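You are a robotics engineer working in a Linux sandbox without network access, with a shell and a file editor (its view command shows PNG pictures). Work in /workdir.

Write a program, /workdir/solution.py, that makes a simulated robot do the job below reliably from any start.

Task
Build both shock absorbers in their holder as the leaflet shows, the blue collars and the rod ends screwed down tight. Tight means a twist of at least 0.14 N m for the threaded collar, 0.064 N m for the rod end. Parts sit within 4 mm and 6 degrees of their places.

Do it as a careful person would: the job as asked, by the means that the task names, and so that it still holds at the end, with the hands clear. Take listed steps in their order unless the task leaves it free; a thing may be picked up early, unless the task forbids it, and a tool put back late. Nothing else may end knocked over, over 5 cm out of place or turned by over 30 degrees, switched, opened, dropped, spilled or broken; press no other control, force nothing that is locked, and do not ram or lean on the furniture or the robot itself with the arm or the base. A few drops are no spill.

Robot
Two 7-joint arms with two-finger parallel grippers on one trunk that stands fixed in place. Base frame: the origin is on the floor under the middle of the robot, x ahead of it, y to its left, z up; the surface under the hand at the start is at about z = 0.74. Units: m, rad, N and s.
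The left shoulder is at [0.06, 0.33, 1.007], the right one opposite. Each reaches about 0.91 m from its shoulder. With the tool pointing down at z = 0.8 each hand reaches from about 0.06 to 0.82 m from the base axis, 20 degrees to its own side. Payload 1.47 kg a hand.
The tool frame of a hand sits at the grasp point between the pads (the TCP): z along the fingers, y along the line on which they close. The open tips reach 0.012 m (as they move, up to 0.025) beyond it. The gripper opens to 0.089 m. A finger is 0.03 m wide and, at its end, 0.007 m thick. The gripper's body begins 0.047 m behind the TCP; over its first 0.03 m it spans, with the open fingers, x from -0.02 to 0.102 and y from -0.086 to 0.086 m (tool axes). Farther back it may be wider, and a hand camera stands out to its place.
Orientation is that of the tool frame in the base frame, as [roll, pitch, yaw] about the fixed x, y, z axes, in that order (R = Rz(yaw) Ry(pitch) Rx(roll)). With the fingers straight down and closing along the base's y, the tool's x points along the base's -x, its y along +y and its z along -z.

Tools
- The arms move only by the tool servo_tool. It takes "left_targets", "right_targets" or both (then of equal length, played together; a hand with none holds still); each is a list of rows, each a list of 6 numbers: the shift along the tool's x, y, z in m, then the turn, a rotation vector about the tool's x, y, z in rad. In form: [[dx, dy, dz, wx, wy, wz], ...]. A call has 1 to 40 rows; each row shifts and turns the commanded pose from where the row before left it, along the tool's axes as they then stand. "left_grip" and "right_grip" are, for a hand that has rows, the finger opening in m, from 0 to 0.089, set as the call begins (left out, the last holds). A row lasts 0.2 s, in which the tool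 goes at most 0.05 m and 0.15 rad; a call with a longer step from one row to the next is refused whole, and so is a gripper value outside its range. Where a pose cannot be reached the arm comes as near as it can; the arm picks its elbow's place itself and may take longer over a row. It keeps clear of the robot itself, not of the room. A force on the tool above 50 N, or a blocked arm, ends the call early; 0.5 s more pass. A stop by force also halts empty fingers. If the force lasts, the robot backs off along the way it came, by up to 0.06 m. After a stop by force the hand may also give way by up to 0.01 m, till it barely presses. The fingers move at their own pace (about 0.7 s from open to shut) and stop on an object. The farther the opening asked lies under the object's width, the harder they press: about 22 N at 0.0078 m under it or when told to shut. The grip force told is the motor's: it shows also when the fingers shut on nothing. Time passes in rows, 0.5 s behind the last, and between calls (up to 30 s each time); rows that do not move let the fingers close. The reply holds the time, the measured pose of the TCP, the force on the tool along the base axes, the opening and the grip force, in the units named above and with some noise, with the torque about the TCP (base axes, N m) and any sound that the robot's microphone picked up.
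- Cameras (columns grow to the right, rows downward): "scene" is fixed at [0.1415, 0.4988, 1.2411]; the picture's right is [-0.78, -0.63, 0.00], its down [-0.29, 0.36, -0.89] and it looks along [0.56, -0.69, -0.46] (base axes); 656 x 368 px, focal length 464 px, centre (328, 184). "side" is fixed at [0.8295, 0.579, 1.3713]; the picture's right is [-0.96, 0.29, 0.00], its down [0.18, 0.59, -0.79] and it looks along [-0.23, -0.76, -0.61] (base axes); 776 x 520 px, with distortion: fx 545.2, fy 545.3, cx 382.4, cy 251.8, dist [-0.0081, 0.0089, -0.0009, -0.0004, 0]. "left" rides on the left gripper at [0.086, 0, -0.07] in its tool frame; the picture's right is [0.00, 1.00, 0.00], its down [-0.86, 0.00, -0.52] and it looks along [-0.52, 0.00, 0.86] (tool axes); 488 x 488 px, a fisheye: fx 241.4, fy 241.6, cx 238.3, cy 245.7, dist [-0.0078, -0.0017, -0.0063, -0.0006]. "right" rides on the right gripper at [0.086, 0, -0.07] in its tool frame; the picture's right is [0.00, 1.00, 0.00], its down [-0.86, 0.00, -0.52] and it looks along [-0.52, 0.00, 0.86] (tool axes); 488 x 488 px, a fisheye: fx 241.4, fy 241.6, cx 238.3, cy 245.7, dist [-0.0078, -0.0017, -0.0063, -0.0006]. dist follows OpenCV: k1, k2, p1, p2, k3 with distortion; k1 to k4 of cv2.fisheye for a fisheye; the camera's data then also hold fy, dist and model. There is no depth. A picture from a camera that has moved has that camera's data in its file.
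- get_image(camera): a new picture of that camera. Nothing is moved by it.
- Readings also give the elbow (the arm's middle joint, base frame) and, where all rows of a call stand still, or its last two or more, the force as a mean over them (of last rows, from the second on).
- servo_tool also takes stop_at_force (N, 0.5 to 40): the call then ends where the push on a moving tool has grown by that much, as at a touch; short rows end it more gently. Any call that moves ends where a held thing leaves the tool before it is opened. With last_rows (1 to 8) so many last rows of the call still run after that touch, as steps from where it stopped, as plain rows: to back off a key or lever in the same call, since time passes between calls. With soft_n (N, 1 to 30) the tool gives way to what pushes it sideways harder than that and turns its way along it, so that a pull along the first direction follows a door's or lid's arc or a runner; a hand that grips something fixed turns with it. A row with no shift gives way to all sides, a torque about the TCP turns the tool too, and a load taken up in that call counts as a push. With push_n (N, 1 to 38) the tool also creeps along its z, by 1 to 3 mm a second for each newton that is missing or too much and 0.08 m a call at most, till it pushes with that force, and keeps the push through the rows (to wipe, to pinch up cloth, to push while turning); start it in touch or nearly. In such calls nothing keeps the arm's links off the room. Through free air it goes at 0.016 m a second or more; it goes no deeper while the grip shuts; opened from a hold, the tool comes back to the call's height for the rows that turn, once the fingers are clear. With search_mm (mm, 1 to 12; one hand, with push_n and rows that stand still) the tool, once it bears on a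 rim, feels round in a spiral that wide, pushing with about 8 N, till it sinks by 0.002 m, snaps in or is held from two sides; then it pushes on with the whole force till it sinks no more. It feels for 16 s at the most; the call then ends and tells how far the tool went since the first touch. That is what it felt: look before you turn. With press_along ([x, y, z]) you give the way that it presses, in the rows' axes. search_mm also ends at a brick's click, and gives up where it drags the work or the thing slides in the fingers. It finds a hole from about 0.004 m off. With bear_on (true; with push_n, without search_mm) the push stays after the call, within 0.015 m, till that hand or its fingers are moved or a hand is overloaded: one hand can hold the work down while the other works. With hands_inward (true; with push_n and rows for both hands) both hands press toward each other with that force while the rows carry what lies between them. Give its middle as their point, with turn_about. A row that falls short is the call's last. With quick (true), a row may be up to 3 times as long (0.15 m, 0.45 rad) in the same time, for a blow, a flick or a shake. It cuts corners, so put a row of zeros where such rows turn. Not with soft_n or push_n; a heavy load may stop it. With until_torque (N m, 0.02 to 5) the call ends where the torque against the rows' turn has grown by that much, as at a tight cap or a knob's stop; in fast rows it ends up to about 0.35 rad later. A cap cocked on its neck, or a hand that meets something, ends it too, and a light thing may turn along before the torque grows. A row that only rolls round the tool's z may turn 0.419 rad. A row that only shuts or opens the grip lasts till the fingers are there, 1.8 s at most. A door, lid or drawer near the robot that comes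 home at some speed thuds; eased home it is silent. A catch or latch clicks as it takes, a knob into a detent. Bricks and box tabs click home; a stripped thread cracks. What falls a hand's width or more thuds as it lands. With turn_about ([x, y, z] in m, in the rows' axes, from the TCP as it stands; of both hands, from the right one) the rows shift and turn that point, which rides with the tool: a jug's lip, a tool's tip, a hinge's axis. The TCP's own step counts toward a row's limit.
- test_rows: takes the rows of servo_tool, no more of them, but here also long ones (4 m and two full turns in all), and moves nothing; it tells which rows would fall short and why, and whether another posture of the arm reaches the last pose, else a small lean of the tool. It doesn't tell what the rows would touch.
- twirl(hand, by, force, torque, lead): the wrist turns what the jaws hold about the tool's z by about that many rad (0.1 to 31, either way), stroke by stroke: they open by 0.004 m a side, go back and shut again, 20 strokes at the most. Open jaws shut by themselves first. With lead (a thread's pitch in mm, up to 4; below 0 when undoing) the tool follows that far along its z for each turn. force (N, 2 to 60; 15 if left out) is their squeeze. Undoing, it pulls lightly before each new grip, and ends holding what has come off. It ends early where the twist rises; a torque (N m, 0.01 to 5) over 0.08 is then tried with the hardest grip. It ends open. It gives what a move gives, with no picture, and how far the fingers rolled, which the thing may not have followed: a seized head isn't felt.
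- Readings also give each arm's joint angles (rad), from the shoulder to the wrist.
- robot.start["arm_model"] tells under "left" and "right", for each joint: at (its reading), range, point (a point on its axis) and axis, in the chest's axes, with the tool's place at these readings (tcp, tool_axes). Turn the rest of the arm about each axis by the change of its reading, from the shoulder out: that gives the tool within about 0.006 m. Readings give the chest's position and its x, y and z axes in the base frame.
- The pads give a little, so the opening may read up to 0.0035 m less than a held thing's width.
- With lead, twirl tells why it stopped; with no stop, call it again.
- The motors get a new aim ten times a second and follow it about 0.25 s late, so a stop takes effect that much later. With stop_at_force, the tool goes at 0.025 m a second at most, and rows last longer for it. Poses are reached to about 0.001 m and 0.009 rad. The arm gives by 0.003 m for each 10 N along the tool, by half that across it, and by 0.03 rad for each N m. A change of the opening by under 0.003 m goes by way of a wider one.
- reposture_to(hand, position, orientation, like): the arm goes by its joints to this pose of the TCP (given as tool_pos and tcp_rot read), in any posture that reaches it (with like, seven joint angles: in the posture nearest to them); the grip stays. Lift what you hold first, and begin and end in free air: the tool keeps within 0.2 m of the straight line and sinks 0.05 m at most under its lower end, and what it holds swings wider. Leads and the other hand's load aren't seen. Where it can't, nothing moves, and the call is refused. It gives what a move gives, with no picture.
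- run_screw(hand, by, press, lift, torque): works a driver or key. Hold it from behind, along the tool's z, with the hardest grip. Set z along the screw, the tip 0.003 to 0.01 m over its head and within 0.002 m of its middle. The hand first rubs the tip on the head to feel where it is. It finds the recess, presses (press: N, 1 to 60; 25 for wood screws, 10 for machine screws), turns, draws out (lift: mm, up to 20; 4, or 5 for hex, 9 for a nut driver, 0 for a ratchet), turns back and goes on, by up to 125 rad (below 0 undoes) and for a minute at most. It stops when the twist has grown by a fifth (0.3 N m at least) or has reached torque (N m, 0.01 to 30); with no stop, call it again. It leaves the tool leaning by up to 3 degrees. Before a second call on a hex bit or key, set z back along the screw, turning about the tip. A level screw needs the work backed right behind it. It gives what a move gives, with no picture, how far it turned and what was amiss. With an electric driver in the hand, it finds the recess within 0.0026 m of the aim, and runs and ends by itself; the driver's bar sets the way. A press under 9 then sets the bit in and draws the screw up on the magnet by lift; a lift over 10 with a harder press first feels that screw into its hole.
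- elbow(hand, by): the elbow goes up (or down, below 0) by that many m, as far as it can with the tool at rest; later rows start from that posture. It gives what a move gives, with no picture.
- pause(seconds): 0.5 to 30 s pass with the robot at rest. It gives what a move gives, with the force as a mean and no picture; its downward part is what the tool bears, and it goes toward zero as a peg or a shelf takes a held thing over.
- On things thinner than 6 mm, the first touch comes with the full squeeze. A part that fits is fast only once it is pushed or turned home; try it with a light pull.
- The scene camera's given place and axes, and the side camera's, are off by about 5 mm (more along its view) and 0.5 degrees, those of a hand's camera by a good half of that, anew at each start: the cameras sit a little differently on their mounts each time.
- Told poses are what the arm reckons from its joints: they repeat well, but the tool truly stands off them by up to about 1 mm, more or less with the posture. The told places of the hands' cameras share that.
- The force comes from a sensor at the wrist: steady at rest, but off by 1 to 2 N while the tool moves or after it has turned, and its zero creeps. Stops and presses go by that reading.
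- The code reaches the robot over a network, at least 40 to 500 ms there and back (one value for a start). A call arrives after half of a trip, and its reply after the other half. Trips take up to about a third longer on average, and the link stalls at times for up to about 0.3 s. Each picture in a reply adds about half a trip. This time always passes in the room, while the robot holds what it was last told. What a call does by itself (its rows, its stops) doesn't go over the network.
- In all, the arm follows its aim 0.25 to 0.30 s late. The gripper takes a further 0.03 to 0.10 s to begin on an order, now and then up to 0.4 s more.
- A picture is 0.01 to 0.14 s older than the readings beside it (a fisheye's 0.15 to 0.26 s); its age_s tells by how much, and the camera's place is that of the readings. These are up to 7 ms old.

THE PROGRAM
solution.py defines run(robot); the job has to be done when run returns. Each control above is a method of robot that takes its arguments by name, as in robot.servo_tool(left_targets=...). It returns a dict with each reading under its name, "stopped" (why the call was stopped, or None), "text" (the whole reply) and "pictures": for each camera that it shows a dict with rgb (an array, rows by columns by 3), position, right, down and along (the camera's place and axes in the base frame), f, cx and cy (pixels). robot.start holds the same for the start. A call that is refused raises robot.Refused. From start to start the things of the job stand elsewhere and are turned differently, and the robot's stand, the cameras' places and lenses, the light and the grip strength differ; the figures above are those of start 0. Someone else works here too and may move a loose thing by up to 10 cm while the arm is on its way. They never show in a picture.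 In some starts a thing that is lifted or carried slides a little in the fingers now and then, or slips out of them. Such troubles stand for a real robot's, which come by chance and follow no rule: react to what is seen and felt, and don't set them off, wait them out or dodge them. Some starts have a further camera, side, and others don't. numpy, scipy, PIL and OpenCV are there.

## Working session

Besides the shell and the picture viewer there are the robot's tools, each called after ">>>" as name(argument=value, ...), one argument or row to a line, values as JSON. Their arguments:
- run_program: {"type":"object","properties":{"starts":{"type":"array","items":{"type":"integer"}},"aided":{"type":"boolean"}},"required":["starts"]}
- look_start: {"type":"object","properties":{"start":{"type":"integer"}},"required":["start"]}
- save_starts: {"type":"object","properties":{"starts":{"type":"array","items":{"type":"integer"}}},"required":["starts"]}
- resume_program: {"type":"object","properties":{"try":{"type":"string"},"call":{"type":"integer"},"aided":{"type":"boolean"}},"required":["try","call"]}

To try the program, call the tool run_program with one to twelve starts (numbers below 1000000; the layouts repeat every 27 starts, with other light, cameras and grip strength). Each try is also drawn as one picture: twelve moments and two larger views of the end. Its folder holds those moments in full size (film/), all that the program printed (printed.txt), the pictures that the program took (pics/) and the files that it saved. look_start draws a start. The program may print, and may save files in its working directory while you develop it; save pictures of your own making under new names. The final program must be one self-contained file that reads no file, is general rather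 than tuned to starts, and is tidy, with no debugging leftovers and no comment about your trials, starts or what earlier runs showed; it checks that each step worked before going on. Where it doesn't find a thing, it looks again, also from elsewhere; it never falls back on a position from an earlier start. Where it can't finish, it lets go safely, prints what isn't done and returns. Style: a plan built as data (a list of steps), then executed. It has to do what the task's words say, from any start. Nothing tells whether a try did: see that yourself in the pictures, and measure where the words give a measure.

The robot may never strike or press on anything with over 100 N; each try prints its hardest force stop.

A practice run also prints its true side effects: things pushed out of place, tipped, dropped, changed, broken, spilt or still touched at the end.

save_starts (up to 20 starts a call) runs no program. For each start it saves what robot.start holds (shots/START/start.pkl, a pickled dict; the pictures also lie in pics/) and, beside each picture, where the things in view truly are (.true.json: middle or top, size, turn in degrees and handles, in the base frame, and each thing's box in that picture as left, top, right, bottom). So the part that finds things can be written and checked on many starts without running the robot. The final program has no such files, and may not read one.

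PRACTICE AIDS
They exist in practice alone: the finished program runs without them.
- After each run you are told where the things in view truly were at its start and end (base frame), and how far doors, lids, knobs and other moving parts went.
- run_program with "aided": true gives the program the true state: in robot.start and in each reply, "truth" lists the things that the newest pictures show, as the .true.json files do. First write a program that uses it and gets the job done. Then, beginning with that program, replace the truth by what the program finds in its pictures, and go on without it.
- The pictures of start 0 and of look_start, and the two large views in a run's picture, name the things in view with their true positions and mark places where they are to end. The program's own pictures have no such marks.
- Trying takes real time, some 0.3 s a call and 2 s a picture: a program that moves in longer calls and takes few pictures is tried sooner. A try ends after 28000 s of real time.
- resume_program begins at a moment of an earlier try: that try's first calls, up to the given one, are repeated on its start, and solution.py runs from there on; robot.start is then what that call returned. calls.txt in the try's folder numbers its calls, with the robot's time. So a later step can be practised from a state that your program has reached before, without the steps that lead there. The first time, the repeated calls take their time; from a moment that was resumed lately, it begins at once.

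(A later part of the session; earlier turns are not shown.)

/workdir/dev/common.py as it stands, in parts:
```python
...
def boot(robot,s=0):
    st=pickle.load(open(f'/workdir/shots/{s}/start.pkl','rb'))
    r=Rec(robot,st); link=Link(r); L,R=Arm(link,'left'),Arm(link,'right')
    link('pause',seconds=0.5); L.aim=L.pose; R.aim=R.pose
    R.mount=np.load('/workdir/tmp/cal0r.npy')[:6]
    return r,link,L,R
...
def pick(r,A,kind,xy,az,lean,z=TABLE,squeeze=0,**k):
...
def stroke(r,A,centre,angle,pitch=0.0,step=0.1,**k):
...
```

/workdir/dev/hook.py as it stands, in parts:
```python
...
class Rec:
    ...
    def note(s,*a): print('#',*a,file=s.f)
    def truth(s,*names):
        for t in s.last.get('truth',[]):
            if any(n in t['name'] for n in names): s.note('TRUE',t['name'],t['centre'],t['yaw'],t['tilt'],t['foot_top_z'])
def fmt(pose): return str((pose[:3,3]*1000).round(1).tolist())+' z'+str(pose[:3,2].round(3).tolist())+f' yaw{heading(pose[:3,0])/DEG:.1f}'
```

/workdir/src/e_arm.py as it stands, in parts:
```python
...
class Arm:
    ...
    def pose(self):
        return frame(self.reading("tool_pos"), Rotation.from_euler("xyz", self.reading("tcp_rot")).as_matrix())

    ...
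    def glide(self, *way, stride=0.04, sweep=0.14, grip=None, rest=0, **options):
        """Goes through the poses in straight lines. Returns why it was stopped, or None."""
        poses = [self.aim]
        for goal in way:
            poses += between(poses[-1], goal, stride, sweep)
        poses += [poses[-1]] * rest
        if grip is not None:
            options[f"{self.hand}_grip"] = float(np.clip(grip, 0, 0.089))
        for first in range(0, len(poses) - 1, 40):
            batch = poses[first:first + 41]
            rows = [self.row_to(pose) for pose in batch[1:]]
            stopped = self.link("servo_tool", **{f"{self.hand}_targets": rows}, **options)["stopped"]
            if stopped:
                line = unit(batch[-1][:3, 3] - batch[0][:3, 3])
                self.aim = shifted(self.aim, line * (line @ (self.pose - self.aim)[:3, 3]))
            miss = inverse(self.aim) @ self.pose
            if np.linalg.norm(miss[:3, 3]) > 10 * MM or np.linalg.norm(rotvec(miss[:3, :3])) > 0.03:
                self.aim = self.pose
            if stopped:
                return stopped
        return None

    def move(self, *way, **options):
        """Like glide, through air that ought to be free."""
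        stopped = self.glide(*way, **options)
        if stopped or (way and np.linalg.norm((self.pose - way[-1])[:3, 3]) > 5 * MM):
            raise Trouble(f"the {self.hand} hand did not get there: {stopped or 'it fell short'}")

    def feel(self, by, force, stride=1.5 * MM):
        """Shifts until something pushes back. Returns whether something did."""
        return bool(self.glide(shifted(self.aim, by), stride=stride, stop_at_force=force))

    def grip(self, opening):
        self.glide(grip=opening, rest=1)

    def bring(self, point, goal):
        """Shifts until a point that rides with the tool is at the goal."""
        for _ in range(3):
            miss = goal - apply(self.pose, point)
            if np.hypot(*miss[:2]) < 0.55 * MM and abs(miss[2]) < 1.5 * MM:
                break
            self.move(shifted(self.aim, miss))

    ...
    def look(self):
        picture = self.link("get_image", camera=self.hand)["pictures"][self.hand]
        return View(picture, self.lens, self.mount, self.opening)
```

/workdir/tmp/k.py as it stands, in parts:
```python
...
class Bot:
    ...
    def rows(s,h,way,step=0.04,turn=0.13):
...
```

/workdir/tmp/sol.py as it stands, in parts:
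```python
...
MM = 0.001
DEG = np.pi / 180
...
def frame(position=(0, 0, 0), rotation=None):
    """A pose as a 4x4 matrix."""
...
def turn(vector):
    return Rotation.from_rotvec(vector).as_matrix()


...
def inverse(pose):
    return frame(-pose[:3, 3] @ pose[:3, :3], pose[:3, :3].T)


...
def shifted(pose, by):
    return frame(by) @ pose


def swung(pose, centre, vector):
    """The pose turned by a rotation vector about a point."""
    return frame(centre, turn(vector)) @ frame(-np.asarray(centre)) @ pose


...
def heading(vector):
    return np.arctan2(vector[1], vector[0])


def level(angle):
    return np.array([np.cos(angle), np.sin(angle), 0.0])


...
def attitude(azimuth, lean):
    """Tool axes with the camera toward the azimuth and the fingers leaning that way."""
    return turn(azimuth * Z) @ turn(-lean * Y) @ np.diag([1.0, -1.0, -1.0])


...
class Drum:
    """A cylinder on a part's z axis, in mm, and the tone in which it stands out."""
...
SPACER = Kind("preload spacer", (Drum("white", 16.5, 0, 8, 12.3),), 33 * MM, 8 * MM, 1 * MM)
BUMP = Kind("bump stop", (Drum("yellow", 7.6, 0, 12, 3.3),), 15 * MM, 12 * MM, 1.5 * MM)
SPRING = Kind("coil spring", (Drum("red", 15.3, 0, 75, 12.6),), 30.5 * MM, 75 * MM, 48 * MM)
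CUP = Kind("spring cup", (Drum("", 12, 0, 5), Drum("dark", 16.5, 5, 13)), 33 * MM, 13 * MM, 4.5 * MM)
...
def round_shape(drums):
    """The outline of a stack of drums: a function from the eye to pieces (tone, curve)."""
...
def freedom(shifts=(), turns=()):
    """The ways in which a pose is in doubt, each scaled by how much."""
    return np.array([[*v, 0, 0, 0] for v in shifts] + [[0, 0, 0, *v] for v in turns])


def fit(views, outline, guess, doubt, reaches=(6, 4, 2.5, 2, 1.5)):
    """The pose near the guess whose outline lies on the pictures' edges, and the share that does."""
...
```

```bash
cd /workdir && ./show - 5 110 | grep -v "0.622, -0.147"
```

```text
1 t126.6 pause r seconds=0.5 p[677.0,-148.8,805.3] az-39.8 l39.5 F[-1.6,1.0,-0.9] T[0.04,0.06,0.02] w34.9/22.2
2 t128.5 servo l n=5 p[570.1,130.3,930.0] az-59.9 l70.0 F[1.3,-0.1,-0.2] T[-0.03,0.03,-0.14] w88.9/0.1
3 t130.0 servo r n=1 grip=0.042 p[677.0,-148.7,805.4] az-40.3 l39.6 F[0.0,0.0,-0.1] T[0.0,-0.02,0.0] w42.1/0.0
4 t133.3 servo r n=12 p[675.8,-154.4,805.1] az49.9 l39.3 F[0.1,0.0,-0.2] T[0.02,0.0,0.03] w42.1/0.0
5 t134.6 servo r n=1 grip=0.0 p[676.3,-155.1,805.7] az49.7 l39.4 F[-0.2,0.0,0.0] T[-0.01,0.02,-0.01] w34.9/21.7
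6 t138.8 servo r n=16 until_torque=0.2 p[676.8,-148.8,805.6] az-40.1 l39.4 F[0.1,1.7,-0.3] T[0.08,-0.03,0.02] w34.9/22.0
7 t140.1 servo r n=1 grip=0.042 p[676.6,-149.3,805.2] az-40.0 l39.8 F[0.2,0.2,-0.3] T[-0.04,-0.01,-0.03] w42.1/0.0
8 t144.2 servo r n=12 p[676.0,-154.5,804.5] az49.6 l39.6 F[-0.1,-0.1,0.0] T[0.01,-0.03,0.01] w42.1/0.1
9 t145.5 servo r n=1 grip=0.0 p[676.3,-154.8,804.7] az49.7 l39.6 F[0.8,-0.5,0.6] T[0.01,-0.04,0.01] w34.9/22.0
10 t150.0 servo r n=16 until_torque=0.2 p[676.8,-148.0,804.9] az-40.0 l39.5 F[1.9,0.5,0.1] T[-0.01,-0.06,0.01] w34.9/22.5
11 get_image camera=right
# TRUE threaded collar [0.68, -0.152, 0.779] 2.0 0 [0.775, 0.784]
12 t151.8 servo r n=1 grip=0.042 p[676.8,-148.0,804.9] az-40.0 l39.5 F[0.1,0.1,-0.2] T[-0.04,-0.01,-0.01] w42.1/0.1
13 t155.2 servo r n=12 p[676.4,-153.0,805.1] az50.1 l39.5 F[0.2,0.0,-0.2] T[0.02,0.02,0.02] w42.1/0.1
14 t156.5 servo r n=1 grip=0.0 p[676.8,-155.6,805.4] az50.0 l39.6 F[1.8,-1.8,2.3] T[-0.09,-0.14,0.0] w34.9/21.9
15 t160.6 servo r n=16 until_torque=0.2 p[676.9,-148.4,805.3] az-40.2 l39.6 F[1.9,0.4,2.5] T[0.02,-0.02,0.0] w34.9/22.1
16 t162.7 servo r n=1 grip=0.042 p[677.6,-149.7,805.4] az-40.2 l39.6 F[0.2,0.4,-0.1] T[-0.06,0.02,-0.06] w42.1/0.2
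17 t166.8 servo r n=12 p[675.4,-153.4,804.4] az49.8 l39.3 F[0.2,0.0,0.0] T[0.01,0.04,0.02] w42.1/0.1
18 t168.2 servo r n=1 grip=0.0 p[676.6,-154.2,804.8] az49.9 l39.3 F[2.2,-1.3,1.2] T[-0.06,-0.05,0.0] w34.9/21.6
19 t170.9 servo r n=16 until_torque=0.2 p[675.1,-152.2,804.0] az5.3 l39.3 F[0.0,-2.6,2.0] T[-0.12,-0.04,0.01] w34.9/21.5 STOP row 10: the torque grew by the amount asked; the commanded pose is now the measured one
20 get_image camera=right
# TRUE threaded collar [0.68, -0.152, 0.779] -130.0 1 [0.774, 0.783]
21 t173.3 pause r seconds=1 p[675.3,-152.4,804.0] az5.5 l39.3 F[-0.6,-0.9,1.2] T[-0.05,0.01,0.01] w34.9/21.6
# clock: 170.9
left_tool_pos: [0.5692, 0.131, 0.9297]
left_tcp_rot: [-3.14, -1.222, -1.047]
left_wrist_force: [0.7, 0.8, -0.4]
left_wrist_torque: [-0.07, 0.0, -0.13]
left_gripper_width: 0.0889
left_finger_force: 0.1
left_joint angles: [0.028, 0.559, -0.131, 2.152, -1.299, -1.131, 0.468]
left_elbow: [0.2591, 0.3321, 1.2279]
right_tool_pos: [0.6751, -0.1522, 0.804]
right_tcp_rot: [3.129, -0.686, 0.101]
right_wrist_force: [0.0, -2.6, 2.0]
right_wrist_torque: [-0.12, -0.04, 0.01]
right_gripper_width: 0.0349
right_finger_force: 21.5
right_joint angles: [0.688, 0.672, -0.236, 1.881, 1.414, -0.145, -1.007]
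right_elbow: [0.24, -0.1981, 1.2039]
right joints allow a turn about the tool's z of: [4.014, -4.712]
chest position: [-0.0003, 0.0005, 1.007]
chest axes: [[1.0, 0.0002, 0.0002], [-0.0002, 1.0, -0.0002], [-0.0002, 0.0002, 1.0]]
stopped in row 10: the torque grew by the amount asked; the commanded pose is now the measured one
```

```bash
cd /workdir && cat > dev/e7.py <<'EOF'
def run(robot):
    r,link,L,R=boot(robot)
    L.move(frame([0.655,-0.07,0.80],attitude(-75*DEG,80*DEG))@frame(-0.03*Z)); L.look()
    c=np.array([0.6796,-0.1520,0.7745])
    for t,s in ((0.2,0.02),(0.2,0.02),(0.3,0.02),(0.45,0.02)):
        rp=stroke(r,R,c,10*DEG,until_torque=t,step=s); link('pause',seconds=1); R.look(); r.truth('collar','body')
    for i in range(6):
        stroke(r,R,c,1*DEG); link('pause',seconds=1)
    R.look(); r.truth('collar','body')
    stroke(r,R,c,20*DEG,step=0.03); link('pause',seconds=1)
    L.look(); r.truth('collar','body')
EOF
./mk dev/e7.py; tail -1 runs/015_start0/calls.txt
```

```text
98 173.3 s pause
```

>>> resume_program(
  try="015_start0",
  call=98,
  aided=true,
)

```text
start 0: the program crashed; ended at 177 s after 2 calls; force stops 0; side effects: coilover collar is still touched; picture: runs/016_start0/film.png
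truly, at the start (base frame, m): shock body middle [0.711, 0.054, 0.762], turned -110.0 degrees; preload spacer middle [0.613, 0.204, 0.744], turned 114.0 degrees; bump stop middle [0.754, -0.077, 0.746], turned -107.0 degrees; coil spring middle [0.776, -0.194, 0.777], turned 152.0 degrees; spring cup middle [0.768, -0.136, 0.746], turned -163.0 degrees; shock body middle [0.683, -0.274, 0.762], turned -94.0 degrees; preload spacer middle [0.712, -0.393, 0.744], turned 88.0 degrees; bump stop middle [0.636, -0.356, 0.746], turned 178.0 degrees; coil spring middle [0.507, -0.209, 0.777], turned 133.0 degrees; spring cup middle [0.708, -0.482, 0.746], turned 76.0 degrees; threaded collar middle [0.552, -0.054, 0.744], turned -106.0 degrees; rod end middle [0.717, 0.226, 0.756], turned -29.0 degrees; threaded collar middle [0.622, -0.147, 0.744], turned 53.0 degrees; rod end middle [0.532, -0.267, 0.756], turned 53.0 degrees; shock rest middle [0.669, -0.273, 0.752], turned -94.0 degrees; shock rest middle [0.698, 0.059, 0.752], turned -110.0 degrees
truly, at the end (base frame, m): shock body middle [0.68, -0.152, 0.812], turned 87.0 degrees; preload spacer middle [0.622, 0.198, 0.744], turned 113.0 degrees; bump stop middle [0.754, -0.077, 0.746], turned -107.0 degrees; coil spring middle [0.776, -0.194, 0.777], turned 152.0 degrees; spring cup middle [0.768, -0.136, 0.746], turned -163.0 degrees; shock body middle [0.683, -0.274, 0.762], turned -94.0 degrees; preload spacer middle [0.712, -0.393, 0.744], turned 88.0 degrees; bump stop middle [0.636, -0.356, 0.746], turned 178.0 degrees; coil spring middle [0.507, -0.209, 0.777], turned 133.0 degrees; spring cup middle [0.708, -0.482, 0.746], turned 76.0 degrees; threaded collar middle [0.68, -0.152, 0.779], turned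 -130.0 degrees; rod end middle [0.717, 0.226, 0.756], turned -29.0 degrees; threaded collar middle [0.622, -0.147, 0.744], turned 53.0 degrees; rod end middle [0.532, -0.267, 0.756], turned 53.0 degrees; shock rest middle [0.698, 0.059, 0.752], turned -110.0 degrees; shock rest middle [0.669, -0.273, 0.752], turned -94.0 degrees
Traceback (most recent call last):
  File "solution.py", line 586, in run
    L.move(frame([0.655,-0.07,0.80],attitude(-75*DEG,80*DEG))@frame(-0.03*Z)); L.look()
    ~~~~~~^^^^^^^^^^^^^^^^^^^^^^^^^^^^^^^^^^^^^^^^^^^^^^^^^^^^^^^^^^^^^^^^^^^
  File "solution.py", line 489, in move
    raise Trouble(f"the {self.hand} hand did not get there: {stopped or 'it fell short'}")
<run_path>.Trouble: the left hand did not get there: stopped in row 6 (left hand): the arm was blocked (hand on something outside); the commanded pose is now the measured one
```

```bash
cd /workdir && ./show - 4 110 | grep -v "0.622, -0.147\|0.683, -0.274"
```

```text
1 t174.7 pause r seconds=0.5 p[675.2,-152.3,804.0] az5.4 l39.3 F[-0.5,-0.8,1.0] T[-0.05,0.01,0.01] w34.9/22.0
2 t176.9 servo l n=6 p[643.2,-32.0,811.3] az-74.7 l79.3 F[1.5,0.1,-1.1] T[-0.12,-0.02,-0.19] w88.9/0.0 STOP row 6: the arm was blocked (hand on something outside); the commanded pose is now the measured one stops so far=1
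```

View /workdir/tmp/a.png

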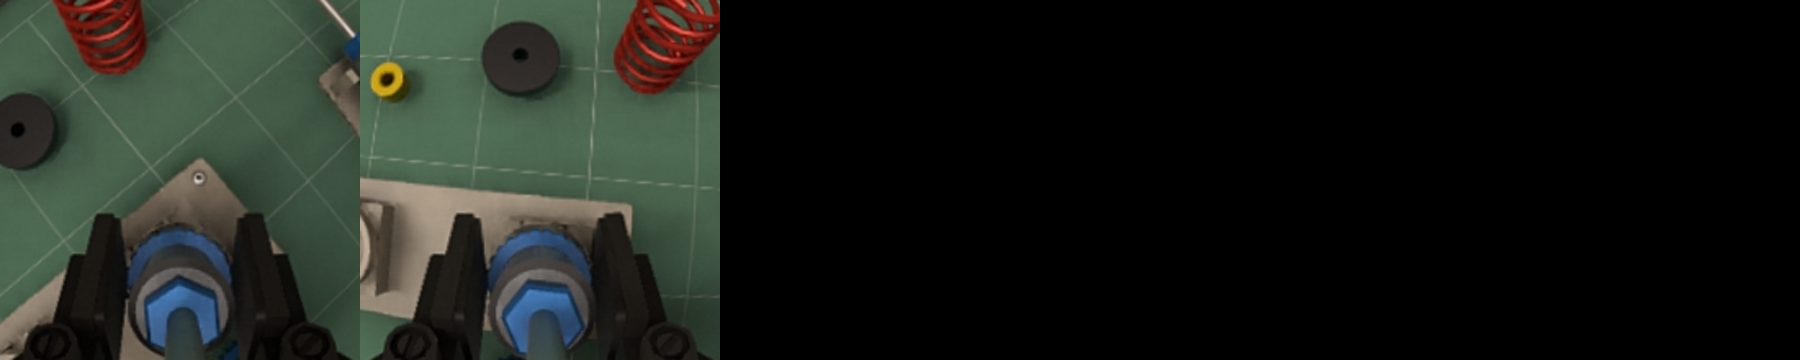

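```bash
cd /workdir && sed -i 's/L.move(frame(\[0.655,-0.07,0.80\],attitude(-75\*DEG,80\*DEG))@frame(-0.03\*Z))/L.move(frame([0.66,-0.05,0.82],attitude(-80*DEG,65*DEG)))/' dev/e7.py && ./mk dev/e7.py
```

```text
(no output)
```

>>> resume_program(
  try="015_start0",
  call=98,
  aided=true,
)

```text
start 0: the program crashed; ended at 177 s after 2 calls; force stops 0; side effects: coilover collar is still touched; picture: runs/017_start0/film.png
truly, at the start (base frame, m): shock body middle [0.711, 0.054, 0.762], turned -110.0 degrees; preload spacer middle [0.613, 0.204, 0.744], turned 114.0 degrees; bump stop middle [0.754, -0.077, 0.746], turned -107.0 degrees; coil spring middle [0.776, -0.194, 0.777], turned 152.0 degrees; spring cup middle [0.768, -0.136, 0.746], turned -163.0 degrees; shock body middle [0.683, -0.274, 0.762], turned -94.0 degrees; preload spacer middle [0.712, -0.393, 0.744], turned 88.0 degrees; bump stop middle [0.636, -0.356, 0.746], turned 178.0 degrees; coil spring middle [0.507, -0.209, 0.777], turned 133.0 degrees; spring cup middle [0.708, -0.482, 0.746], turned 76.0 degrees; threaded collar middle [0.552, -0.054, 0.744], turned -106.0 degrees; rod end middle [0.717, 0.226, 0.756], turned -29.0 degrees; threaded collar middle [0.622, -0.147, 0.744], turned 53.0 degrees; rod end middle [0.532, -0.267, 0.756], turned 53.0 degrees; shock rest middle [0.669, -0.273, 0.752], turned -94.0 degrees; shock rest middle [0.698, 0.059, 0.752], turned -110.0 degrees
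truly, at the end (base frame, m): shock body middle [0.68, -0.152, 0.812], turned 87.0 degrees; preload spacer middle [0.613, 0.204, 0.744], turned 114.0 degrees; bump stop middle [0.754, -0.077, 0.746], turned -107.0 degrees; coil spring middle [0.776, -0.194, 0.777], turned 152.0 degrees; spring cup middle [0.768, -0.136, 0.746], turned -163.0 degrees; shock body middle [0.683, -0.274, 0.762], turned -94.0 degrees; preload spacer middle [0.712, -0.393, 0.744], turned 88.0 degrees; bump stop middle [0.636, -0.356, 0.746], turned 178.0 degrees; coil spring middle [0.507, -0.209, 0.777], turned 133.0 degrees; spring cup middle [0.708, -0.482, 0.746], turned 76.0 degrees; threaded collar middle [0.68, -0.152, 0.779], turned -130.0 degrees; rod end middle [0.717, 0.226, 0.756], turned -29.0 degrees; threaded collar middle [0.622, -0.147, 0.744], turned 53.0 degrees; rod end middle [0.532, -0.267, 0.756], turned 53.0 degrees; shock rest middle [0.669, -0.273, 0.752], turned -94.0 degrees; shock rest middle [0.698, 0.059, 0.752], turned -110.0 degrees
Traceback (most recent call last):
  File "solution.py", line 586, in run
    L.move(frame([0.66,-0.05,0.82],attitude(-80*DEG,65*DEG))); L.look()
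    ~~~~~~^^^^^^^^^^^^^^^^^^^^^^^^^^^^^^^^^^^^^^^^^^^^^^^^^^^
  File "solution.py", line 489, in move
    raise Trouble(f"the {self.hand} hand did not get there: {stopped or 'it fell short'}")
<run_path>.Trouble: the left hand did not get there: it fell short
```

```bash
cd /workdir && ./show - 4 110 | grep -v "0.622, -0.147\|0.683, -0.274"
```

```text
1 t174.7 pause r seconds=0.5 p[675.2,-152.3,804.0] az5.4 l39.3 F[-0.6,-0.8,0.9] T[-0.05,0.0,0.0] w34.9/22.0
2 t176.9 servo l n=6 p[655.3,-47.0,822.4] az-79.6 l65.0 F[1.5,-0.6,-0.8] T[-0.07,0.06,-0.18] w88.9/0.0
```

View /workdir/tmp/a.png

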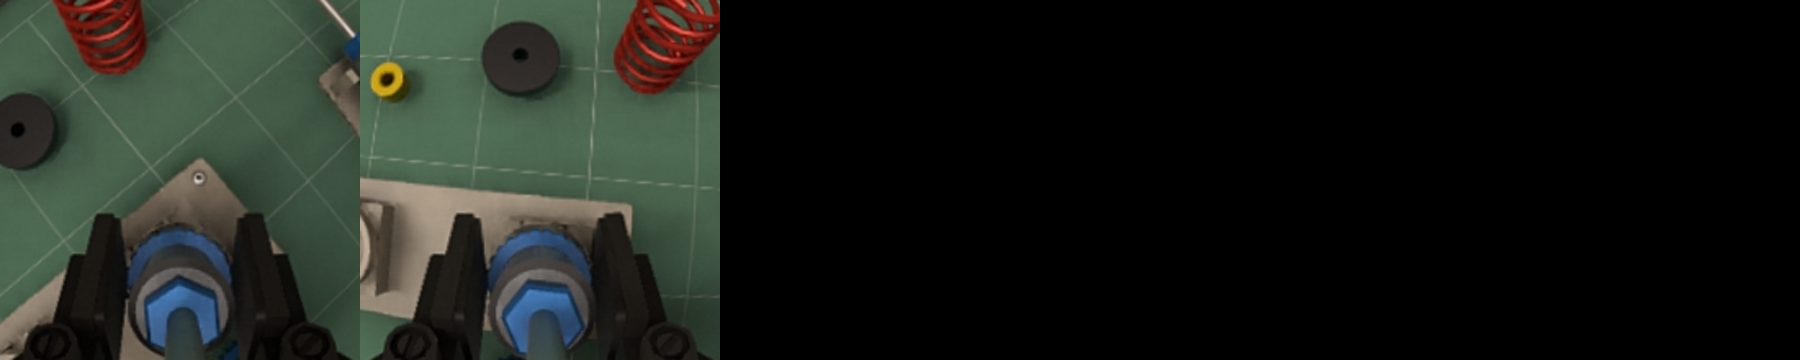

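```bash
cd /workdir && sed -i 's/L.move(frame(\[0.66,-0.05,0.82\]/L.glide(frame([0.655,-0.04,0.825]/' dev/e7.py && ./mk dev/e7.py
```

```text
(no output)
```

>>> resume_program(
  try="015_start0",
  call=98,
  aided=true,
)

```text
start 0: the program ran to its end; ended at 224 s after 31 calls; force stops 0; side effects: coilover collar is still touched; picture: runs/018_start0/film.png
truly, at the start (base frame, m): shock body middle [0.711, 0.054, 0.762], turned -110.0 degrees; preload spacer middle [0.613, 0.204, 0.744], turned 114.0 degrees; bump stop middle [0.754, -0.077, 0.746], turned -107.0 degrees; coil spring middle [0.776, -0.194, 0.777], turned 152.0 degrees; spring cup middle [0.768, -0.136, 0.746], turned -163.0 degrees; shock body middle [0.683, -0.274, 0.762], turned -94.0 degrees; preload spacer middle [0.712, -0.393, 0.744], turned 88.0 degrees; bump stop middle [0.636, -0.356, 0.746], turned 178.0 degrees; coil spring middle [0.507, -0.209, 0.777], turned 133.0 degrees; spring cup middle [0.708, -0.482, 0.746], turned 76.0 degrees; threaded collar middle [0.552, -0.054, 0.744], turned -106.0 degrees; rod end middle [0.717, 0.226, 0.756], turned -29.0 degrees; threaded collar middle [0.622, -0.147, 0.744], turned 53.0 degrees; rod end middle [0.532, -0.267, 0.756], turned 53.0 degrees; shock rest middle [0.669, -0.273, 0.752], turned -94.0 degrees; shock rest middle [0.698, 0.059, 0.752], turned -110.0 degrees
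truly, at the end (base frame, m): shock body middle [0.682, -0.154, 0.813], turned 85.0 degrees; preload spacer middle [0.613, 0.204, 0.744], turned 114.0 degrees; bump stop middle [0.754, -0.077, 0.746], turned -107.0 degrees; coil spring middle [0.776, -0.194, 0.777], turned 152.0 degrees; spring cup middle [0.768, -0.136, 0.746], turned -163.0 degrees; shock body middle [0.683, -0.274, 0.762], turned -94.0 degrees; preload spacer middle [0.712, -0.393, 0.744], turned 88.0 degrees; bump stop middle [0.636, -0.356, 0.746], turned 178.0 degrees; coil spring middle [0.507, -0.209, 0.777], turned 133.0 degrees; spring cup middle [0.708, -0.482, 0.746], turned 76.0 degrees; threaded collar middle [0.681, -0.153, 0.779], turned 170.0 degrees; rod end middle [0.717, 0.226, 0.756], turned -29.0 degrees; threaded collar middle [0.622, -0.147, 0.744], turned 53.0 degrees; rod end middle [0.532, -0.267, 0.756], turned 53.0 degrees; shock rest middle [0.698, 0.059, 0.752], turned -110.0 degrees; shock rest middle [0.669, -0.273, 0.752], turned -94.0 degrees
```

```bash
cd /workdir && ./show - 4 110 | grep -v "0.622, -0.147\|0.683, -0.274"
```

```text
1 t174.7 pause r seconds=0.5 p[675.2,-152.3,804.0] az5.4 l39.3 F[-0.5,-0.8,1.0] T[-0.05,0.01,0.01] w34.9/22.0
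2 t177.8 servo l n=6 p[655.0,-40.1,824.8] az-80.0 l65.1 F[1.1,0.1,-0.2] T[-0.05,0.04,-0.14] w88.9/0.0
3 get_image camera=left
4 t181.1 servo r n=9 until_torque=0.2 p[675.7,-151.9,804.1] az-4.8 l39.2 F[0.2,-0.3,0.3] T[-0.03,-0.08,0.03] w34.9/22.1
5 t182.9 pause r seconds=1 p[675.6,-151.9,804.1] az-4.8 l39.2 F[-0.4,-0.1,-0.2] T[-0.03,-0.06,0.03] w34.9/21.3
6 get_image camera=right
# TRUE shock body [0.68, -0.152, 0.812] 85.0 1 [0.745, 0.879]
# TRUE threaded collar [0.68, -0.152, 0.779] -140.0 1 [0.774, 0.784]
7 t187.0 servo r n=9 until_torque=0.2 p[675.9,-151.0,804.2] az-14.3 l38.9 F[-1.2,0.8,0.4] T[0.01,0.09,0.04] w34.9/21.8
8 t188.8 pause r seconds=1 p[676.0,-151.3,804.3] az-14.4 l38.8 F[-1.9,1.8,0.2] T[0.06,0.11,0.03] w34.9/22.1
9 get_image camera=right
# TRUE shock body [0.68, -0.153, 0.812] 85.0 1 [0.745, 0.879]
# TRUE threaded collar [0.68, -0.152, 0.779] -150.0 1 [0.774, 0.784]
10 t192.1 servo r n=9 until_torque=0.3 p[676.8,-151.0,804.6] az-24.4 l38.9 F[-2.8,1.8,-0.1] T[0.04,0.1,0.01] w34.9/21.8
11 t193.9 pause r seconds=1 p[676.8,-151.0,804.6] az-24.4 l38.9 F[-2.9,1.7,0.0] T[0.05,0.1,0.03] w34.9/22.1
12 get_image camera=right
# TRUE shock body [0.681, -0.153, 0.812] 85.0 1 [0.745, 0.88]
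# TRUE threaded collar [0.681, -0.153, 0.779] -160.0 1 [0.774, 0.784]
13 t197.2 servo r n=9 until_torque=0.45 p[677.7,-150.2,804.7] az-34.5 l38.7 F[-2.4,2.0,-0.1] T[0.06,0.06,0.03] w34.9/21.9
14 t199.0 pause r seconds=1 p[677.7,-150.2,804.8] az-34.5 l38.7 F[-2.5,2.0,-0.1] T[0.07,0.06,0.04] w34.9/21.6
15 get_image camera=right
# TRUE shock body [0.682, -0.154, 0.812] 85.0 2 [0.745, 0.88]
# TRUE threaded collar [0.681, -0.153, 0.779] -170.0 2 [0.774, 0.784]
16 t200.6 servo r n=1 p[677.8,-150.1,804.8] az-35.6 l38.8 F[-2.3,2.0,0.1] T[0.05,0.06,0.04] w34.9/21.6
17 t202.5 pause r seconds=1 p[677.8,-150.1,804.8] az-35.6 l38.8 F[-2.6,1.9,0.0] T[0.07,0.07,0.04] w34.9/20.9
18 t203.6 servo r n=1 p[677.9,-150.1,804.8] az-36.6 l38.6 F[-3.2,1.8,0.0] T[0.06,0.09,0.02] w34.9/22.2
19 t205.6 pause r seconds=1 p[678.0,-150.1,804.9] az-36.6 l38.6 F[-3.1,1.8,-0.1] T[0.06,0.08,0.03] w34.9/22.1
20 t206.7 servo r n=1 p[677.8,-149.9,804.8] az-37.6 l39.0 F[-1.3,1.2,-0.1] T[0.05,0.04,0.01] w34.9/21.9
21 t208.5 pause r seconds=1 p[677.8,-149.9,804.8] az-37.6 l39.0 F[-1.0,0.6,0.1] T[0.04,0.02,0.03] w34.9/21.5
22 t209.6 servo r n=1 p[678.0,-149.8,804.8] az-38.4 l38.9 F[-2.4,1.2,0.1] T[0.03,0.07,0.03] w34.9/21.4
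23 t211.5 pause r seconds=1 p[678.0,-149.8,804.8] az-38.4 l38.9 F[-2.4,1.1,0.1] T[0.04,0.09,0.04] w34.9/21.9
24 t212.6 servo r n=1 p[677.9,-150.0,804.8] az-39.4 l38.8 F[-2.8,1.0,0.0] T[0.01,0.1,0.02] w34.9/21.7
25 t214.4 pause r seconds=1 p[677.9,-150.0,804.8] az-39.4 l38.8 F[-3.0,0.8,0.1] T[0.04,0.09,0.03] w34.9/21.8
26 t215.5 servo r n=1 p[678.1,-150.0,804.9] az-40.4 l38.6 F[-2.8,1.3,0.1] T[0.02,0.1,0.02] w34.9/21.5
27 t217.4 pause r seconds=1 p[678.1,-150.0,804.9] az-40.3 l38.6 F[-2.7,1.3,0.1] T[0.03,0.1,0.03] w34.9/21.6
28 get_image camera=right
# TRUE shock body [0.682, -0.154, 0.813] 86.0 3 [0.745, 0.88]
# TRUE threaded collar [0.681, -0.153, 0.779] -176.0 3 [0.773, 0.785]
29 t221.2 servo r n=12 p[678.7,-149.3,804.7] az-54.9 l38.7 F[-2.8,1.8,0.3] T[0.04,0.1,0.02] w34.9/22.2
30 t223.0 pause r seconds=1 p[678.7,-149.3,804.7] az-54.9 l38.7 F[-2.8,1.8,0.4] T[0.04,0.1,0.02] w34.9/22.1
31 get_image camera=left
# TRUE shock body [0.681, -0.154, 0.813] 85.0 3 [0.745, 0.88]
# TRUE threaded collar [0.681, -0.153, 0.779] 170.0 3 [0.773, 0.785]
```

```bash
cd /workdir && python3 - <<'EOF'
s=open('/workdir/src/e_arm.py').read()
s=s.replace("""            if stopped:
                line =""","""            if stopped and "measured one" in stopped:
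                self.aim = self.pose
            elif stopped:
                line =""")
open('/workdir/src/e_arm.py','w').write(s)
EOF
cat > dev/e7.py <<'EOF'
def run(robot):
    r,link,L,R=boot(robot)
    L.move(shifted(L.aim,[-0.05,0.15,0.1]))
    c=np.array([0.6799,-0.1520,0.7755]); end=shifted(R.aim,[0.0003,0,0])
    for i in range(30):
        R.grip(0.042); end=shifted(end,-0.0003*Z); R.move(*[swung(end,c,k*7.5*DEG*Z) for k in range(1,13)]); R.grip(0)
        s=R.glide(*[swung(end,c,k*5*DEG*Z) for k in range(17,-1,-1)],until_torque=0.2); r.note(R.joints)
        if i%3==0 or s: R.look(); r.truth('collar')
        if s:
            s=R.glide(*[swung(R.aim,c,-k*1*DEG*Z) for k in range(1,10)],until_torque=0.2)
            if s: break
    link('pause',seconds=1); R.look(); r.truth('collar','body')
EOF
./mk dev/e7.py
```

```text
(no output)
```

>>> resume_program(
  try="014_start0",
  call=77,
  aided=true,
)

```text
start 0: the program ran to its end; ended at 265 s after 60 calls; force stops 0; side effects: coilover collar is still touched; picture: runs/019_start0/film.png
truly, at the start (base frame, m): shock body middle [0.711, 0.054, 0.762], turned -110.0 degrees; preload spacer middle [0.613, 0.204, 0.744], turned 114.0 degrees; bump stop middle [0.754, -0.077, 0.746], turned -107.0 degrees; coil spring middle [0.776, -0.194, 0.777], turned 152.0 degrees; spring cup middle [0.768, -0.136, 0.746], turned -163.0 degrees; shock body middle [0.683, -0.274, 0.762], turned -94.0 degrees; preload spacer middle [0.712, -0.393, 0.744], turned 88.0 degrees; bump stop middle [0.636, -0.356, 0.746], turned 178.0 degrees; coil spring middle [0.507, -0.209, 0.777], turned 133.0 degrees; spring cup middle [0.708, -0.482, 0.746], turned 76.0 degrees; threaded collar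 middle [0.552, -0.054, 0.744], turned -106.0 degrees; rod end middle [0.717, 0.226, 0.756], turned -29.0 degrees; threaded collar middle [0.622, -0.147, 0.744], turned 53.0 degrees; rod end middle [0.532, -0.267, 0.756], turned 53.0 degrees; shock rest middle [0.669, -0.273, 0.752], turned -94.0 degrees; shock rest middle [0.698, 0.059, 0.752], turned -110.0 degrees
truly, at the end (base frame, m): shock body middle [0.68, -0.153, 0.812], turned 84.0 degrees; preload spacer middle [0.613, 0.204, 0.744], turned 114.0 degrees; bump stop middle [0.754, -0.077, 0.746], turned -107.0 degrees; coil spring middle [0.776, -0.194, 0.777], turned 152.0 degrees; spring cup middle [0.768, -0.136, 0.746], turned -163.0 degrees; shock body middle [0.683, -0.274, 0.762], turned -94.0 degrees; preload spacer middle [0.712, -0.393, 0.744], turned 88.0 degrees; bump stop middle [0.636, -0.356, 0.746], turned 178.0 degrees; coil spring middle [0.507, -0.209, 0.777], turned 133.0 degrees; spring cup middle [0.708, -0.482, 0.746], turned 76.0 degrees; threaded collar middle [0.68, -0.153, 0.776], turned -96.0 degrees; rod end middle [0.717, 0.226, 0.756], turned -29.0 degrees; threaded collar middle [0.622, -0.147, 0.744], turned 53.0 degrees; rod end middle [0.532, -0.267, 0.756], turned 53.0 degrees; shock rest middle [0.669, -0.273, 0.752], turned -94.0 degrees; shock rest middle [0.698, 0.059, 0.752], turned -110.0 degrees
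```

```bash
cd /workdir && ./show - 4 110 | grep -v "0.622, -0.147\|0.683, -0.274\|grip=\|n=12" | cut -c1-190
```

```text
1 t126.6 pause r seconds=0.5 p[677.0,-148.8,805.3] az-39.8 l39.5 F[-1.6,1.0,-0.9] T[0.04,0.06,0.02] w34.9/22.2
2 t128.5 servo l n=5 p[569.7,129.6,930.4] az-59.9 l70.0 F[1.4,-0.2,-0.2] T[-0.03,0.03,-0.16] w88.9/0.1
6 t139.8 servo r n=18 until_torque=0.2 p[677.5,-149.0,804.8] az-40.2 l39.4 F[-0.3,0.0,-0.2] T[-0.07,0.01,-0.02] w34.9/21.8
# [ 1.408  1.326 -1.253  1.728  0.876  0.653  0.759]
7 get_image camera=right
# TRUE threaded collar [0.68, -0.152, 0.78] 90.0 0 [0.775, 0.784]
11 t150.9 servo r n=18 until_torque=0.2 p[677.4,-148.8,805.1] az-40.1 l39.6 F[1.7,0.1,2.4] T[0.0,-0.05,0.0] w34.9/21.8
# [ 1.412  1.328 -1.253  1.731  0.878  0.648  0.759]
15 t161.4 servo r n=18 until_torque=0.2 p[677.4,-149.0,804.7] az-40.2 l39.2 F[0.2,0.1,0.1] T[-0.03,0.0,-0.02] w34.9/21.7
# [ 1.407  1.326 -1.251  1.726  0.876  0.656  0.759]
19 t172.0 servo r n=18 until_torque=0.2 p[677.3,-148.8,804.0] az-40.0 l39.3 F[-1.8,1.1,0.6] T[0.03,0.06,0.01] w34.6/21.9
# [ 1.407  1.325 -1.248  1.726  0.871  0.651  0.756]
20 get_image camera=right
# TRUE threaded collar [0.68, -0.152, 0.778] 176.0 0 [0.774, 0.783]
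24 t183.0 servo r n=18 until_torque=0.2 p[677.3,-148.9,803.9] az-40.1 l39.1 F[-0.4,0.5,-0.1] T[-0.01,-0.01,-0.01] w34.6/22.2
# [ 1.403  1.319 -1.246  1.728  0.873  0.651  0.756]
28 t193.5 servo r n=18 until_torque=0.2 p[677.3,-148.8,803.8] az-40.2 l39.3 F[-0.1,0.5,-0.2] T[-0.01,0.03,-0.02] w34.6/22.2
# [ 1.405  1.323 -1.246  1.726  0.867  0.653  0.763]
32 t203.9 servo r n=18 until_torque=0.2 p[677.5,-148.9,803.6] az-40.1 l39.3 F[2.1,0.4,1.7] T[0.04,-0.08,0.01] w34.6/21.6
# [ 1.405  1.323 -1.246  1.728  0.873  0.648  0.759]
33 get_image camera=right
# TRUE threaded collar [0.68, -0.152, 0.777] -95.0 1 [0.773, 0.782]
37 t215.2 servo r n=18 until_torque=0.2 p[677.1,-149.0,803.1] az-39.8 l38.9 F[-0.1,0.3,0.1] T[0.02,0.01,-0.01] w34.6/22.3
# [ 1.401  1.312 -1.241  1.731  0.873  0.642  0.747]
41 t225.6 servo r n=18 until_torque=0.2 p[677.3,-149.1,803.0] az-40.0 l39.1 F[2.4,0.4,2.0] T[0.03,-0.08,-0.01] w34.6/22.0
# [ 1.401  1.319 -1.243  1.728  0.869  0.648  0.757]
45 t236.0 servo r n=18 until_torque=0.2 p[677.1,-149.0,802.3] az-39.7 l39.0 F[1.5,1.3,-0.3] T[0.02,-0.11,0.01] w33.8/21.8
# [ 1.403  1.314 -1.239  1.731  0.874  0.639  0.749]
46 get_image camera=right
# TRUE threaded collar [0.68, -0.152, 0.776] -6.0 1 [0.772, 0.781]
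50 t248.4 servo r n=18 until_torque=0.2 p[677.3,-148.8,802.2] az-39.4 l39.0 F[2.0,0.0,-0.2] T[0.02,-0.1,0.19] w33.8/21.8 STOP row 18: the torque grew by the amount asked; the commanded pose 
# [ 1.4    1.307 -1.232  1.735  0.866  0.632  0.747]
51 get_image camera=right
# TRUE threaded collar [0.68, -0.152, 0.776] -96.0 0 [0.771, 0.78]
52 t252.4 servo r n=9 until_torque=0.2 p[678.2,-148.9,802.1] az-48.0 l39.0 F[-0.4,-0.9,0.1] T[-0.05,-0.03,0.23] w34.9/21.9
54 t257.2 servo r n=13 p[676.8,-154.5,802.5] az50.1 l39.4 F[0.3,0.4,0.5] T[-0.08,0.07,0.03] w42.1/0.1
56 t259.9 servo r n=18 until_torque=0.2 p[676.8,-155.0,802.5] az45.8 l39.8 F[2.1,-0.1,1.2] T[-0.01,-0.08,0.02] w34.9/21.7 STOP row 3: the torque grew by the amount asked; the commanded pose 
# [-0.377  0.712  0.703  2.002  0.525 -0.005 -1.265]
57 get_image camera=right
# TRUE threaded collar [0.68, -0.153, 0.776] -94.0 1 [0.771, 0.781]
58 t262.2 servo r n=9 until_torque=0.2 p[677.2,-154.9,802.5] az43.2 l39.8 F[-0.1,-0.1,0.3] T[-0.01,0.03,0.12] w34.9/21.9 STOP row 5: the torque grew by the amount asked; the commanded pose i
59 t264.1 pause r seconds=1 p[677.2,-154.9,802.5] az43.2 l39.8 F[1.0,0.7,-0.1] T[0.02,-0.09,0.14] w34.9/21.9
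60 get_image camera=right
# TRUE shock body [0.68, -0.153, 0.812] 84.0 1 [0.745, 0.88]
# TRUE threaded collar [0.68, -0.153, 0.776] -96.0 1 [0.771, 0.781]
```

```bash
cd /workdir
cat >> dev/common.py <<'EOF'
def place(r,A,kind,held,sh,az,z_in,z_end,force=3,name=''):
    a0=heading((A.pose[:3,2]))
    cur=A.aim@held; R0=turn((az-a0+heading(cur[:3,0]))*Z)
    def at(xy,z): return frame([*xy,z],R0)@inverse(held)
    hi=at(sh[:2],0.892); up=A.aim.copy(); up[2,3]=max(up[2,3],hi[2,3])
    A.move(up,shifted(hi,-0.026*level(az))); v=A.look(); r.truth(kind.name)
    tip=(Drum("white",2.4,133,134),)
    p,share=fit([v],round_shape(tip),frame([*sh[:2],0.745]),freedom(1.5*MM*np.eye(3)[:2])); r.note('tip',fmt(p),share)
    est=v.tool@held
    seen,share=fit([v],round_shape(kind.drums),est,freedom([2*MM*X,2*MM*Y,0.5*MM*Z],[1*DEG*v.tool[:3,1]])); r.note('in hand',fmt(est),fmt(seen),share)
    held=inverse(v.tool)@seen; xy=p[:2,3]
    A.move(at(xy,0.892)); 
    if z_in<0.87: A.feel((z_in+0.005-0.892)*Z,3,0.004)
    else: A.move(at(xy,z_in+0.005))
    A.bring(held[:3,3],np.r_[xy,z_in+0.005]); A.look(); r.truth(kind.name); r.note(fmt(A.pose@held))
    hit=A.feel(-0.012*Z,force,0.001); r.note(fmt(A.pose@held))
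    if not hit: A.feel((z_end-0.005-(A.aim@held)[2,3])*Z,force,0.003); r.note(fmt(A.pose@held))
    A.look(); r.truth(kind.name)
    A.grip(kind.width+0.012); up=A.aim.copy(); up[2,3]=0.95; A.move(up); A.look(); r.truth(kind.name,'body')
EOF
cat > dev/e7.py <<'EOF'
def run(robot):
    r,link,L,R=boot(robot)
    R.grip(0.045); R.move(shifted(R.aim,0.14*Z)); sh=np.array([0.680,-0.152])
    held=pick(r,R,SPACER,(0.712,-0.393),-5*DEG,40*DEG); place(r,R,SPACER,held,sh,30*DEG,0.826,0.780)
    held=pick(r,R,BUMP,(0.636,-0.356),0*DEG,40*DEG); place(r,R,BUMP,held,sh,30*DEG,0.879,0.834)
    held=pick(r,R,SPRING,(0.507,-0.209),-10*DEG,40*DEG); place(r,R,SPRING,held,sh,30*DEG,0.826,0.788)
    held=pick(r,R,CUP,(0.708,-0.482),-20*DEG,40*DEG); place(r,R,CUP,held,sh,30*DEG,0.879,0.855)
EOF
./mk dev/e7.py; tail -1 runs/019_start0/calls.txt
```

```text
137 264.4 s get_image
```

>>> resume_program(
  try="019_start0",
  call=137,
  aided=true,
)

```text
start 0: the program crashed; ended at 283 s after 12 calls; force stops 0; side effects: coilover spacer is still touched; picture: runs/020_start0/film.png
truly, at the start (base frame, m): shock body middle [0.711, 0.054, 0.762], turned -110.0 degrees; preload spacer middle [0.613, 0.204, 0.744], turned 114.0 degrees; bump stop middle [0.754, -0.077, 0.746], turned -107.0 degrees; coil spring middle [0.776, -0.194, 0.777], turned 152.0 degrees; spring cup middle [0.768, -0.136, 0.746], turned -163.0 degrees; shock body middle [0.683, -0.274, 0.762], turned -94.0 degrees; preload spacer middle [0.712, -0.393, 0.744], turned 88.0 degrees; bump stop middle [0.636, -0.356, 0.746], turned 178.0 degrees; coil spring middle [0.507, -0.209, 0.777], turned 133.0 degrees; spring cup middle [0.708, -0.482, 0.746], turned 76.0 degrees; threaded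 collar middle [0.552, -0.054, 0.744], turned -106.0 degrees; rod end middle [0.717, 0.226, 0.756], turned -29.0 degrees; threaded collar middle [0.622, -0.147, 0.744], turned 53.0 degrees; rod end middle [0.532, -0.267, 0.756], turned 53.0 degrees; shock rest middle [0.669, -0.273, 0.752], turned -94.0 degrees; shock rest middle [0.698, 0.059, 0.752], turned -110.0 degrees
truly, at the end (base frame, m): shock body middle [0.68, -0.152, 0.812], turned 85.0 degrees; preload spacer middle [0.613, 0.204, 0.744], turned 114.0 degrees; bump stop middle [0.754, -0.077, 0.746], turned -107.0 degrees; coil spring middle [0.776, -0.194, 0.777], turned 152.0 degrees; spring cup middle [0.768, -0.136, 0.746], turned -163.0 degrees; shock body middle [0.683, -0.274, 0.762], turned -94.0 degrees; preload spacer middle [0.658, -0.165, 0.896], turned 123.0 degrees; bump stop middle [0.636, -0.356, 0.746], turned 178.0 degrees; coil spring middle [0.507, -0.209, 0.777], turned 133.0 degrees; spring cup middle [0.708, -0.482, 0.746], turned 76.0 degrees; threaded collar middle [0.68, -0.152, 0.776], turned -95.0 degrees; rod end middle [0.717, 0.226, 0.756], turned -29.0 degrees; threaded collar middle [0.622, -0.147, 0.744], turned 53.0 degrees; rod end middle [0.532, -0.267, 0.756], turned 53.0 degrees; shock rest middle [0.669, -0.273, 0.752], turned -94.0 degrees; shock rest middle [0.698, 0.059, 0.752], turned -110.0 degrees
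Traceback (most recent call last):
  File "solution.py", line 608, in run
    held=pick(r,R,SPACER,(0.712,-0.393),-5*DEG,40*DEG); place(r,R,SPACER,held,sh,30*DEG,0.826,0.780)
                                                        ~~~~~^^^^^^^^^^^^^^^^^^^^^^^^^^^^^^^^^^^^^^^
  File "solution.py", line 593, in place
    p,share=fit([v],round_shape(tip),frame([*sh[:2],0.745]),freedom(1.5*MM*np.eye(3)[:2])); r.note('tip',fmt(p),share)
            ~~~^^^^^^^^^^^^^^^^^^^^^^^^^^^^^^^^^^^^^^^^^^^^^^^^^^^^^^^^^^^^^^^^^^^^^^^^^^^
  File "solution.py", line 289, in fit
    points, normals, edges, weight = find_edges(view, outline, pose, reach)
                                     ~~~~~~~~~~^^^^^^^^^^^^^^^^^^^^^^^^^^^^
  File "solution.py", line 261, in find_edges
    for tone, (points, tangents, outward) in outline(apply(inverse(pose), view.eye)):
                                             ~~~~~~~^^^^^^^^^^^^^^^^^^^^^^^^^^^^^^^^
  File "solution.py", line 253, in outline
    pieces.append((drum.tone, curve[:, ~hidden_by(others, curve[0], eye)]))
                                        ~~~~~~~~~^^^^^^^^^^^^^^^^^^^^^^^
  File "solution.py", line 236, in hidden_by
    way = points[:, None] + unit(eye - points)[:, None] * np.arange(1, 150, 1.5)[:, None] * MM
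                                 ~~~~^~~~~~~~
ValueError: operands could not be broadcast together with shapes (3,) (0,)
```

```bash
cd /workdir && ./show - 5 100 | grep -v "0.613, 0.204\|0.683, -0.274\|0.754, -0.077\|0.776, -0.194\|0.768, -0.136\|get_image" | cut -c1-170
```

```text
1 t266.0 pause r seconds=0.5 p[677.2,-154.6,802.3] az43.2 l39.8 F[-0.4,0.0,0.1] T[-0.02,0.07,0.13] w34.9/22.0
2 t267.3 servo r n=1 grip=0.045 p[677.1,-154.6,802.3] az42.7 l39.8 F[0.2,0.1,-0.1] T[-0.02,0.01,0.0] w44.6/0.0
3 t269.0 servo r n=4 p[676.2,-155.1,942.1] az42.6 l39.7 F[0.2,-0.2,-0.5] T[0.06,-0.01,0.02] w44.6/0.0
4 t272.6 servo r n=12 grip=0.053 p[704.1,-392.8,788.3] az-5.3 l40.1 F[-0.1,-0.3,-0.3] T[0.04,-0.03,0.02] w52.9/0.1
# seen [713.0, -393.1, 740.0] z[0.0, 0.0, 1.0] yaw0.0 0.7604166666666666
6 t274.3 servo r n=1 p[705.6,-392.7,776.2] az-5.3 l40.1 F[1.0,-0.1,-0.2] T[0.0,0.08,0.0] w52.9/0.2
7 t276.0 servo r n=4 stop_at_force=4 p[705.5,-393.1,770.1] az-5.3 l40.1 F[0.0,0.1,0.0] T[-0.01,-0.01,-0.01] w52.9/0.0
8 t277.5 servo r n=1 grip=0.0 p[705.5,-393.1,770.1] az-5.3 l40.1 F[0.1,0.0,0.0] T[0.0,0.0,-0.01] w33.1/22.4
9 t279.3 servo r n=4 p[705.3,-392.8,920.0] az-5.4 l40.1 F[0.2,0.2,-0.2] T[-0.02,-0.02,-0.01] w33.1/22.1
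# TRUE preload spacer [0.712, -0.394, 0.894] 87.0 0 [0.89, 0.898]
# in hand [713.7, -393.2, 890.8] z[0.001, 0.003, 1.0] yaw-0.2 [713.0, -393.5, 890.8] z[-0.004, 0.004, 1.0] yaw-0.2 0.47560975609756095
11 t282.2 servo r n=7 p[651.9,-168.9,922.1] az30.1 l39.9 F[-0.1,-0.1,-0.1] T[0.01,-0.02,0.01] w33.1/22.0
# TRUE preload spacer [0.658, -0.165, 0.896] 123.0 0 [0.892, 0.901]
```

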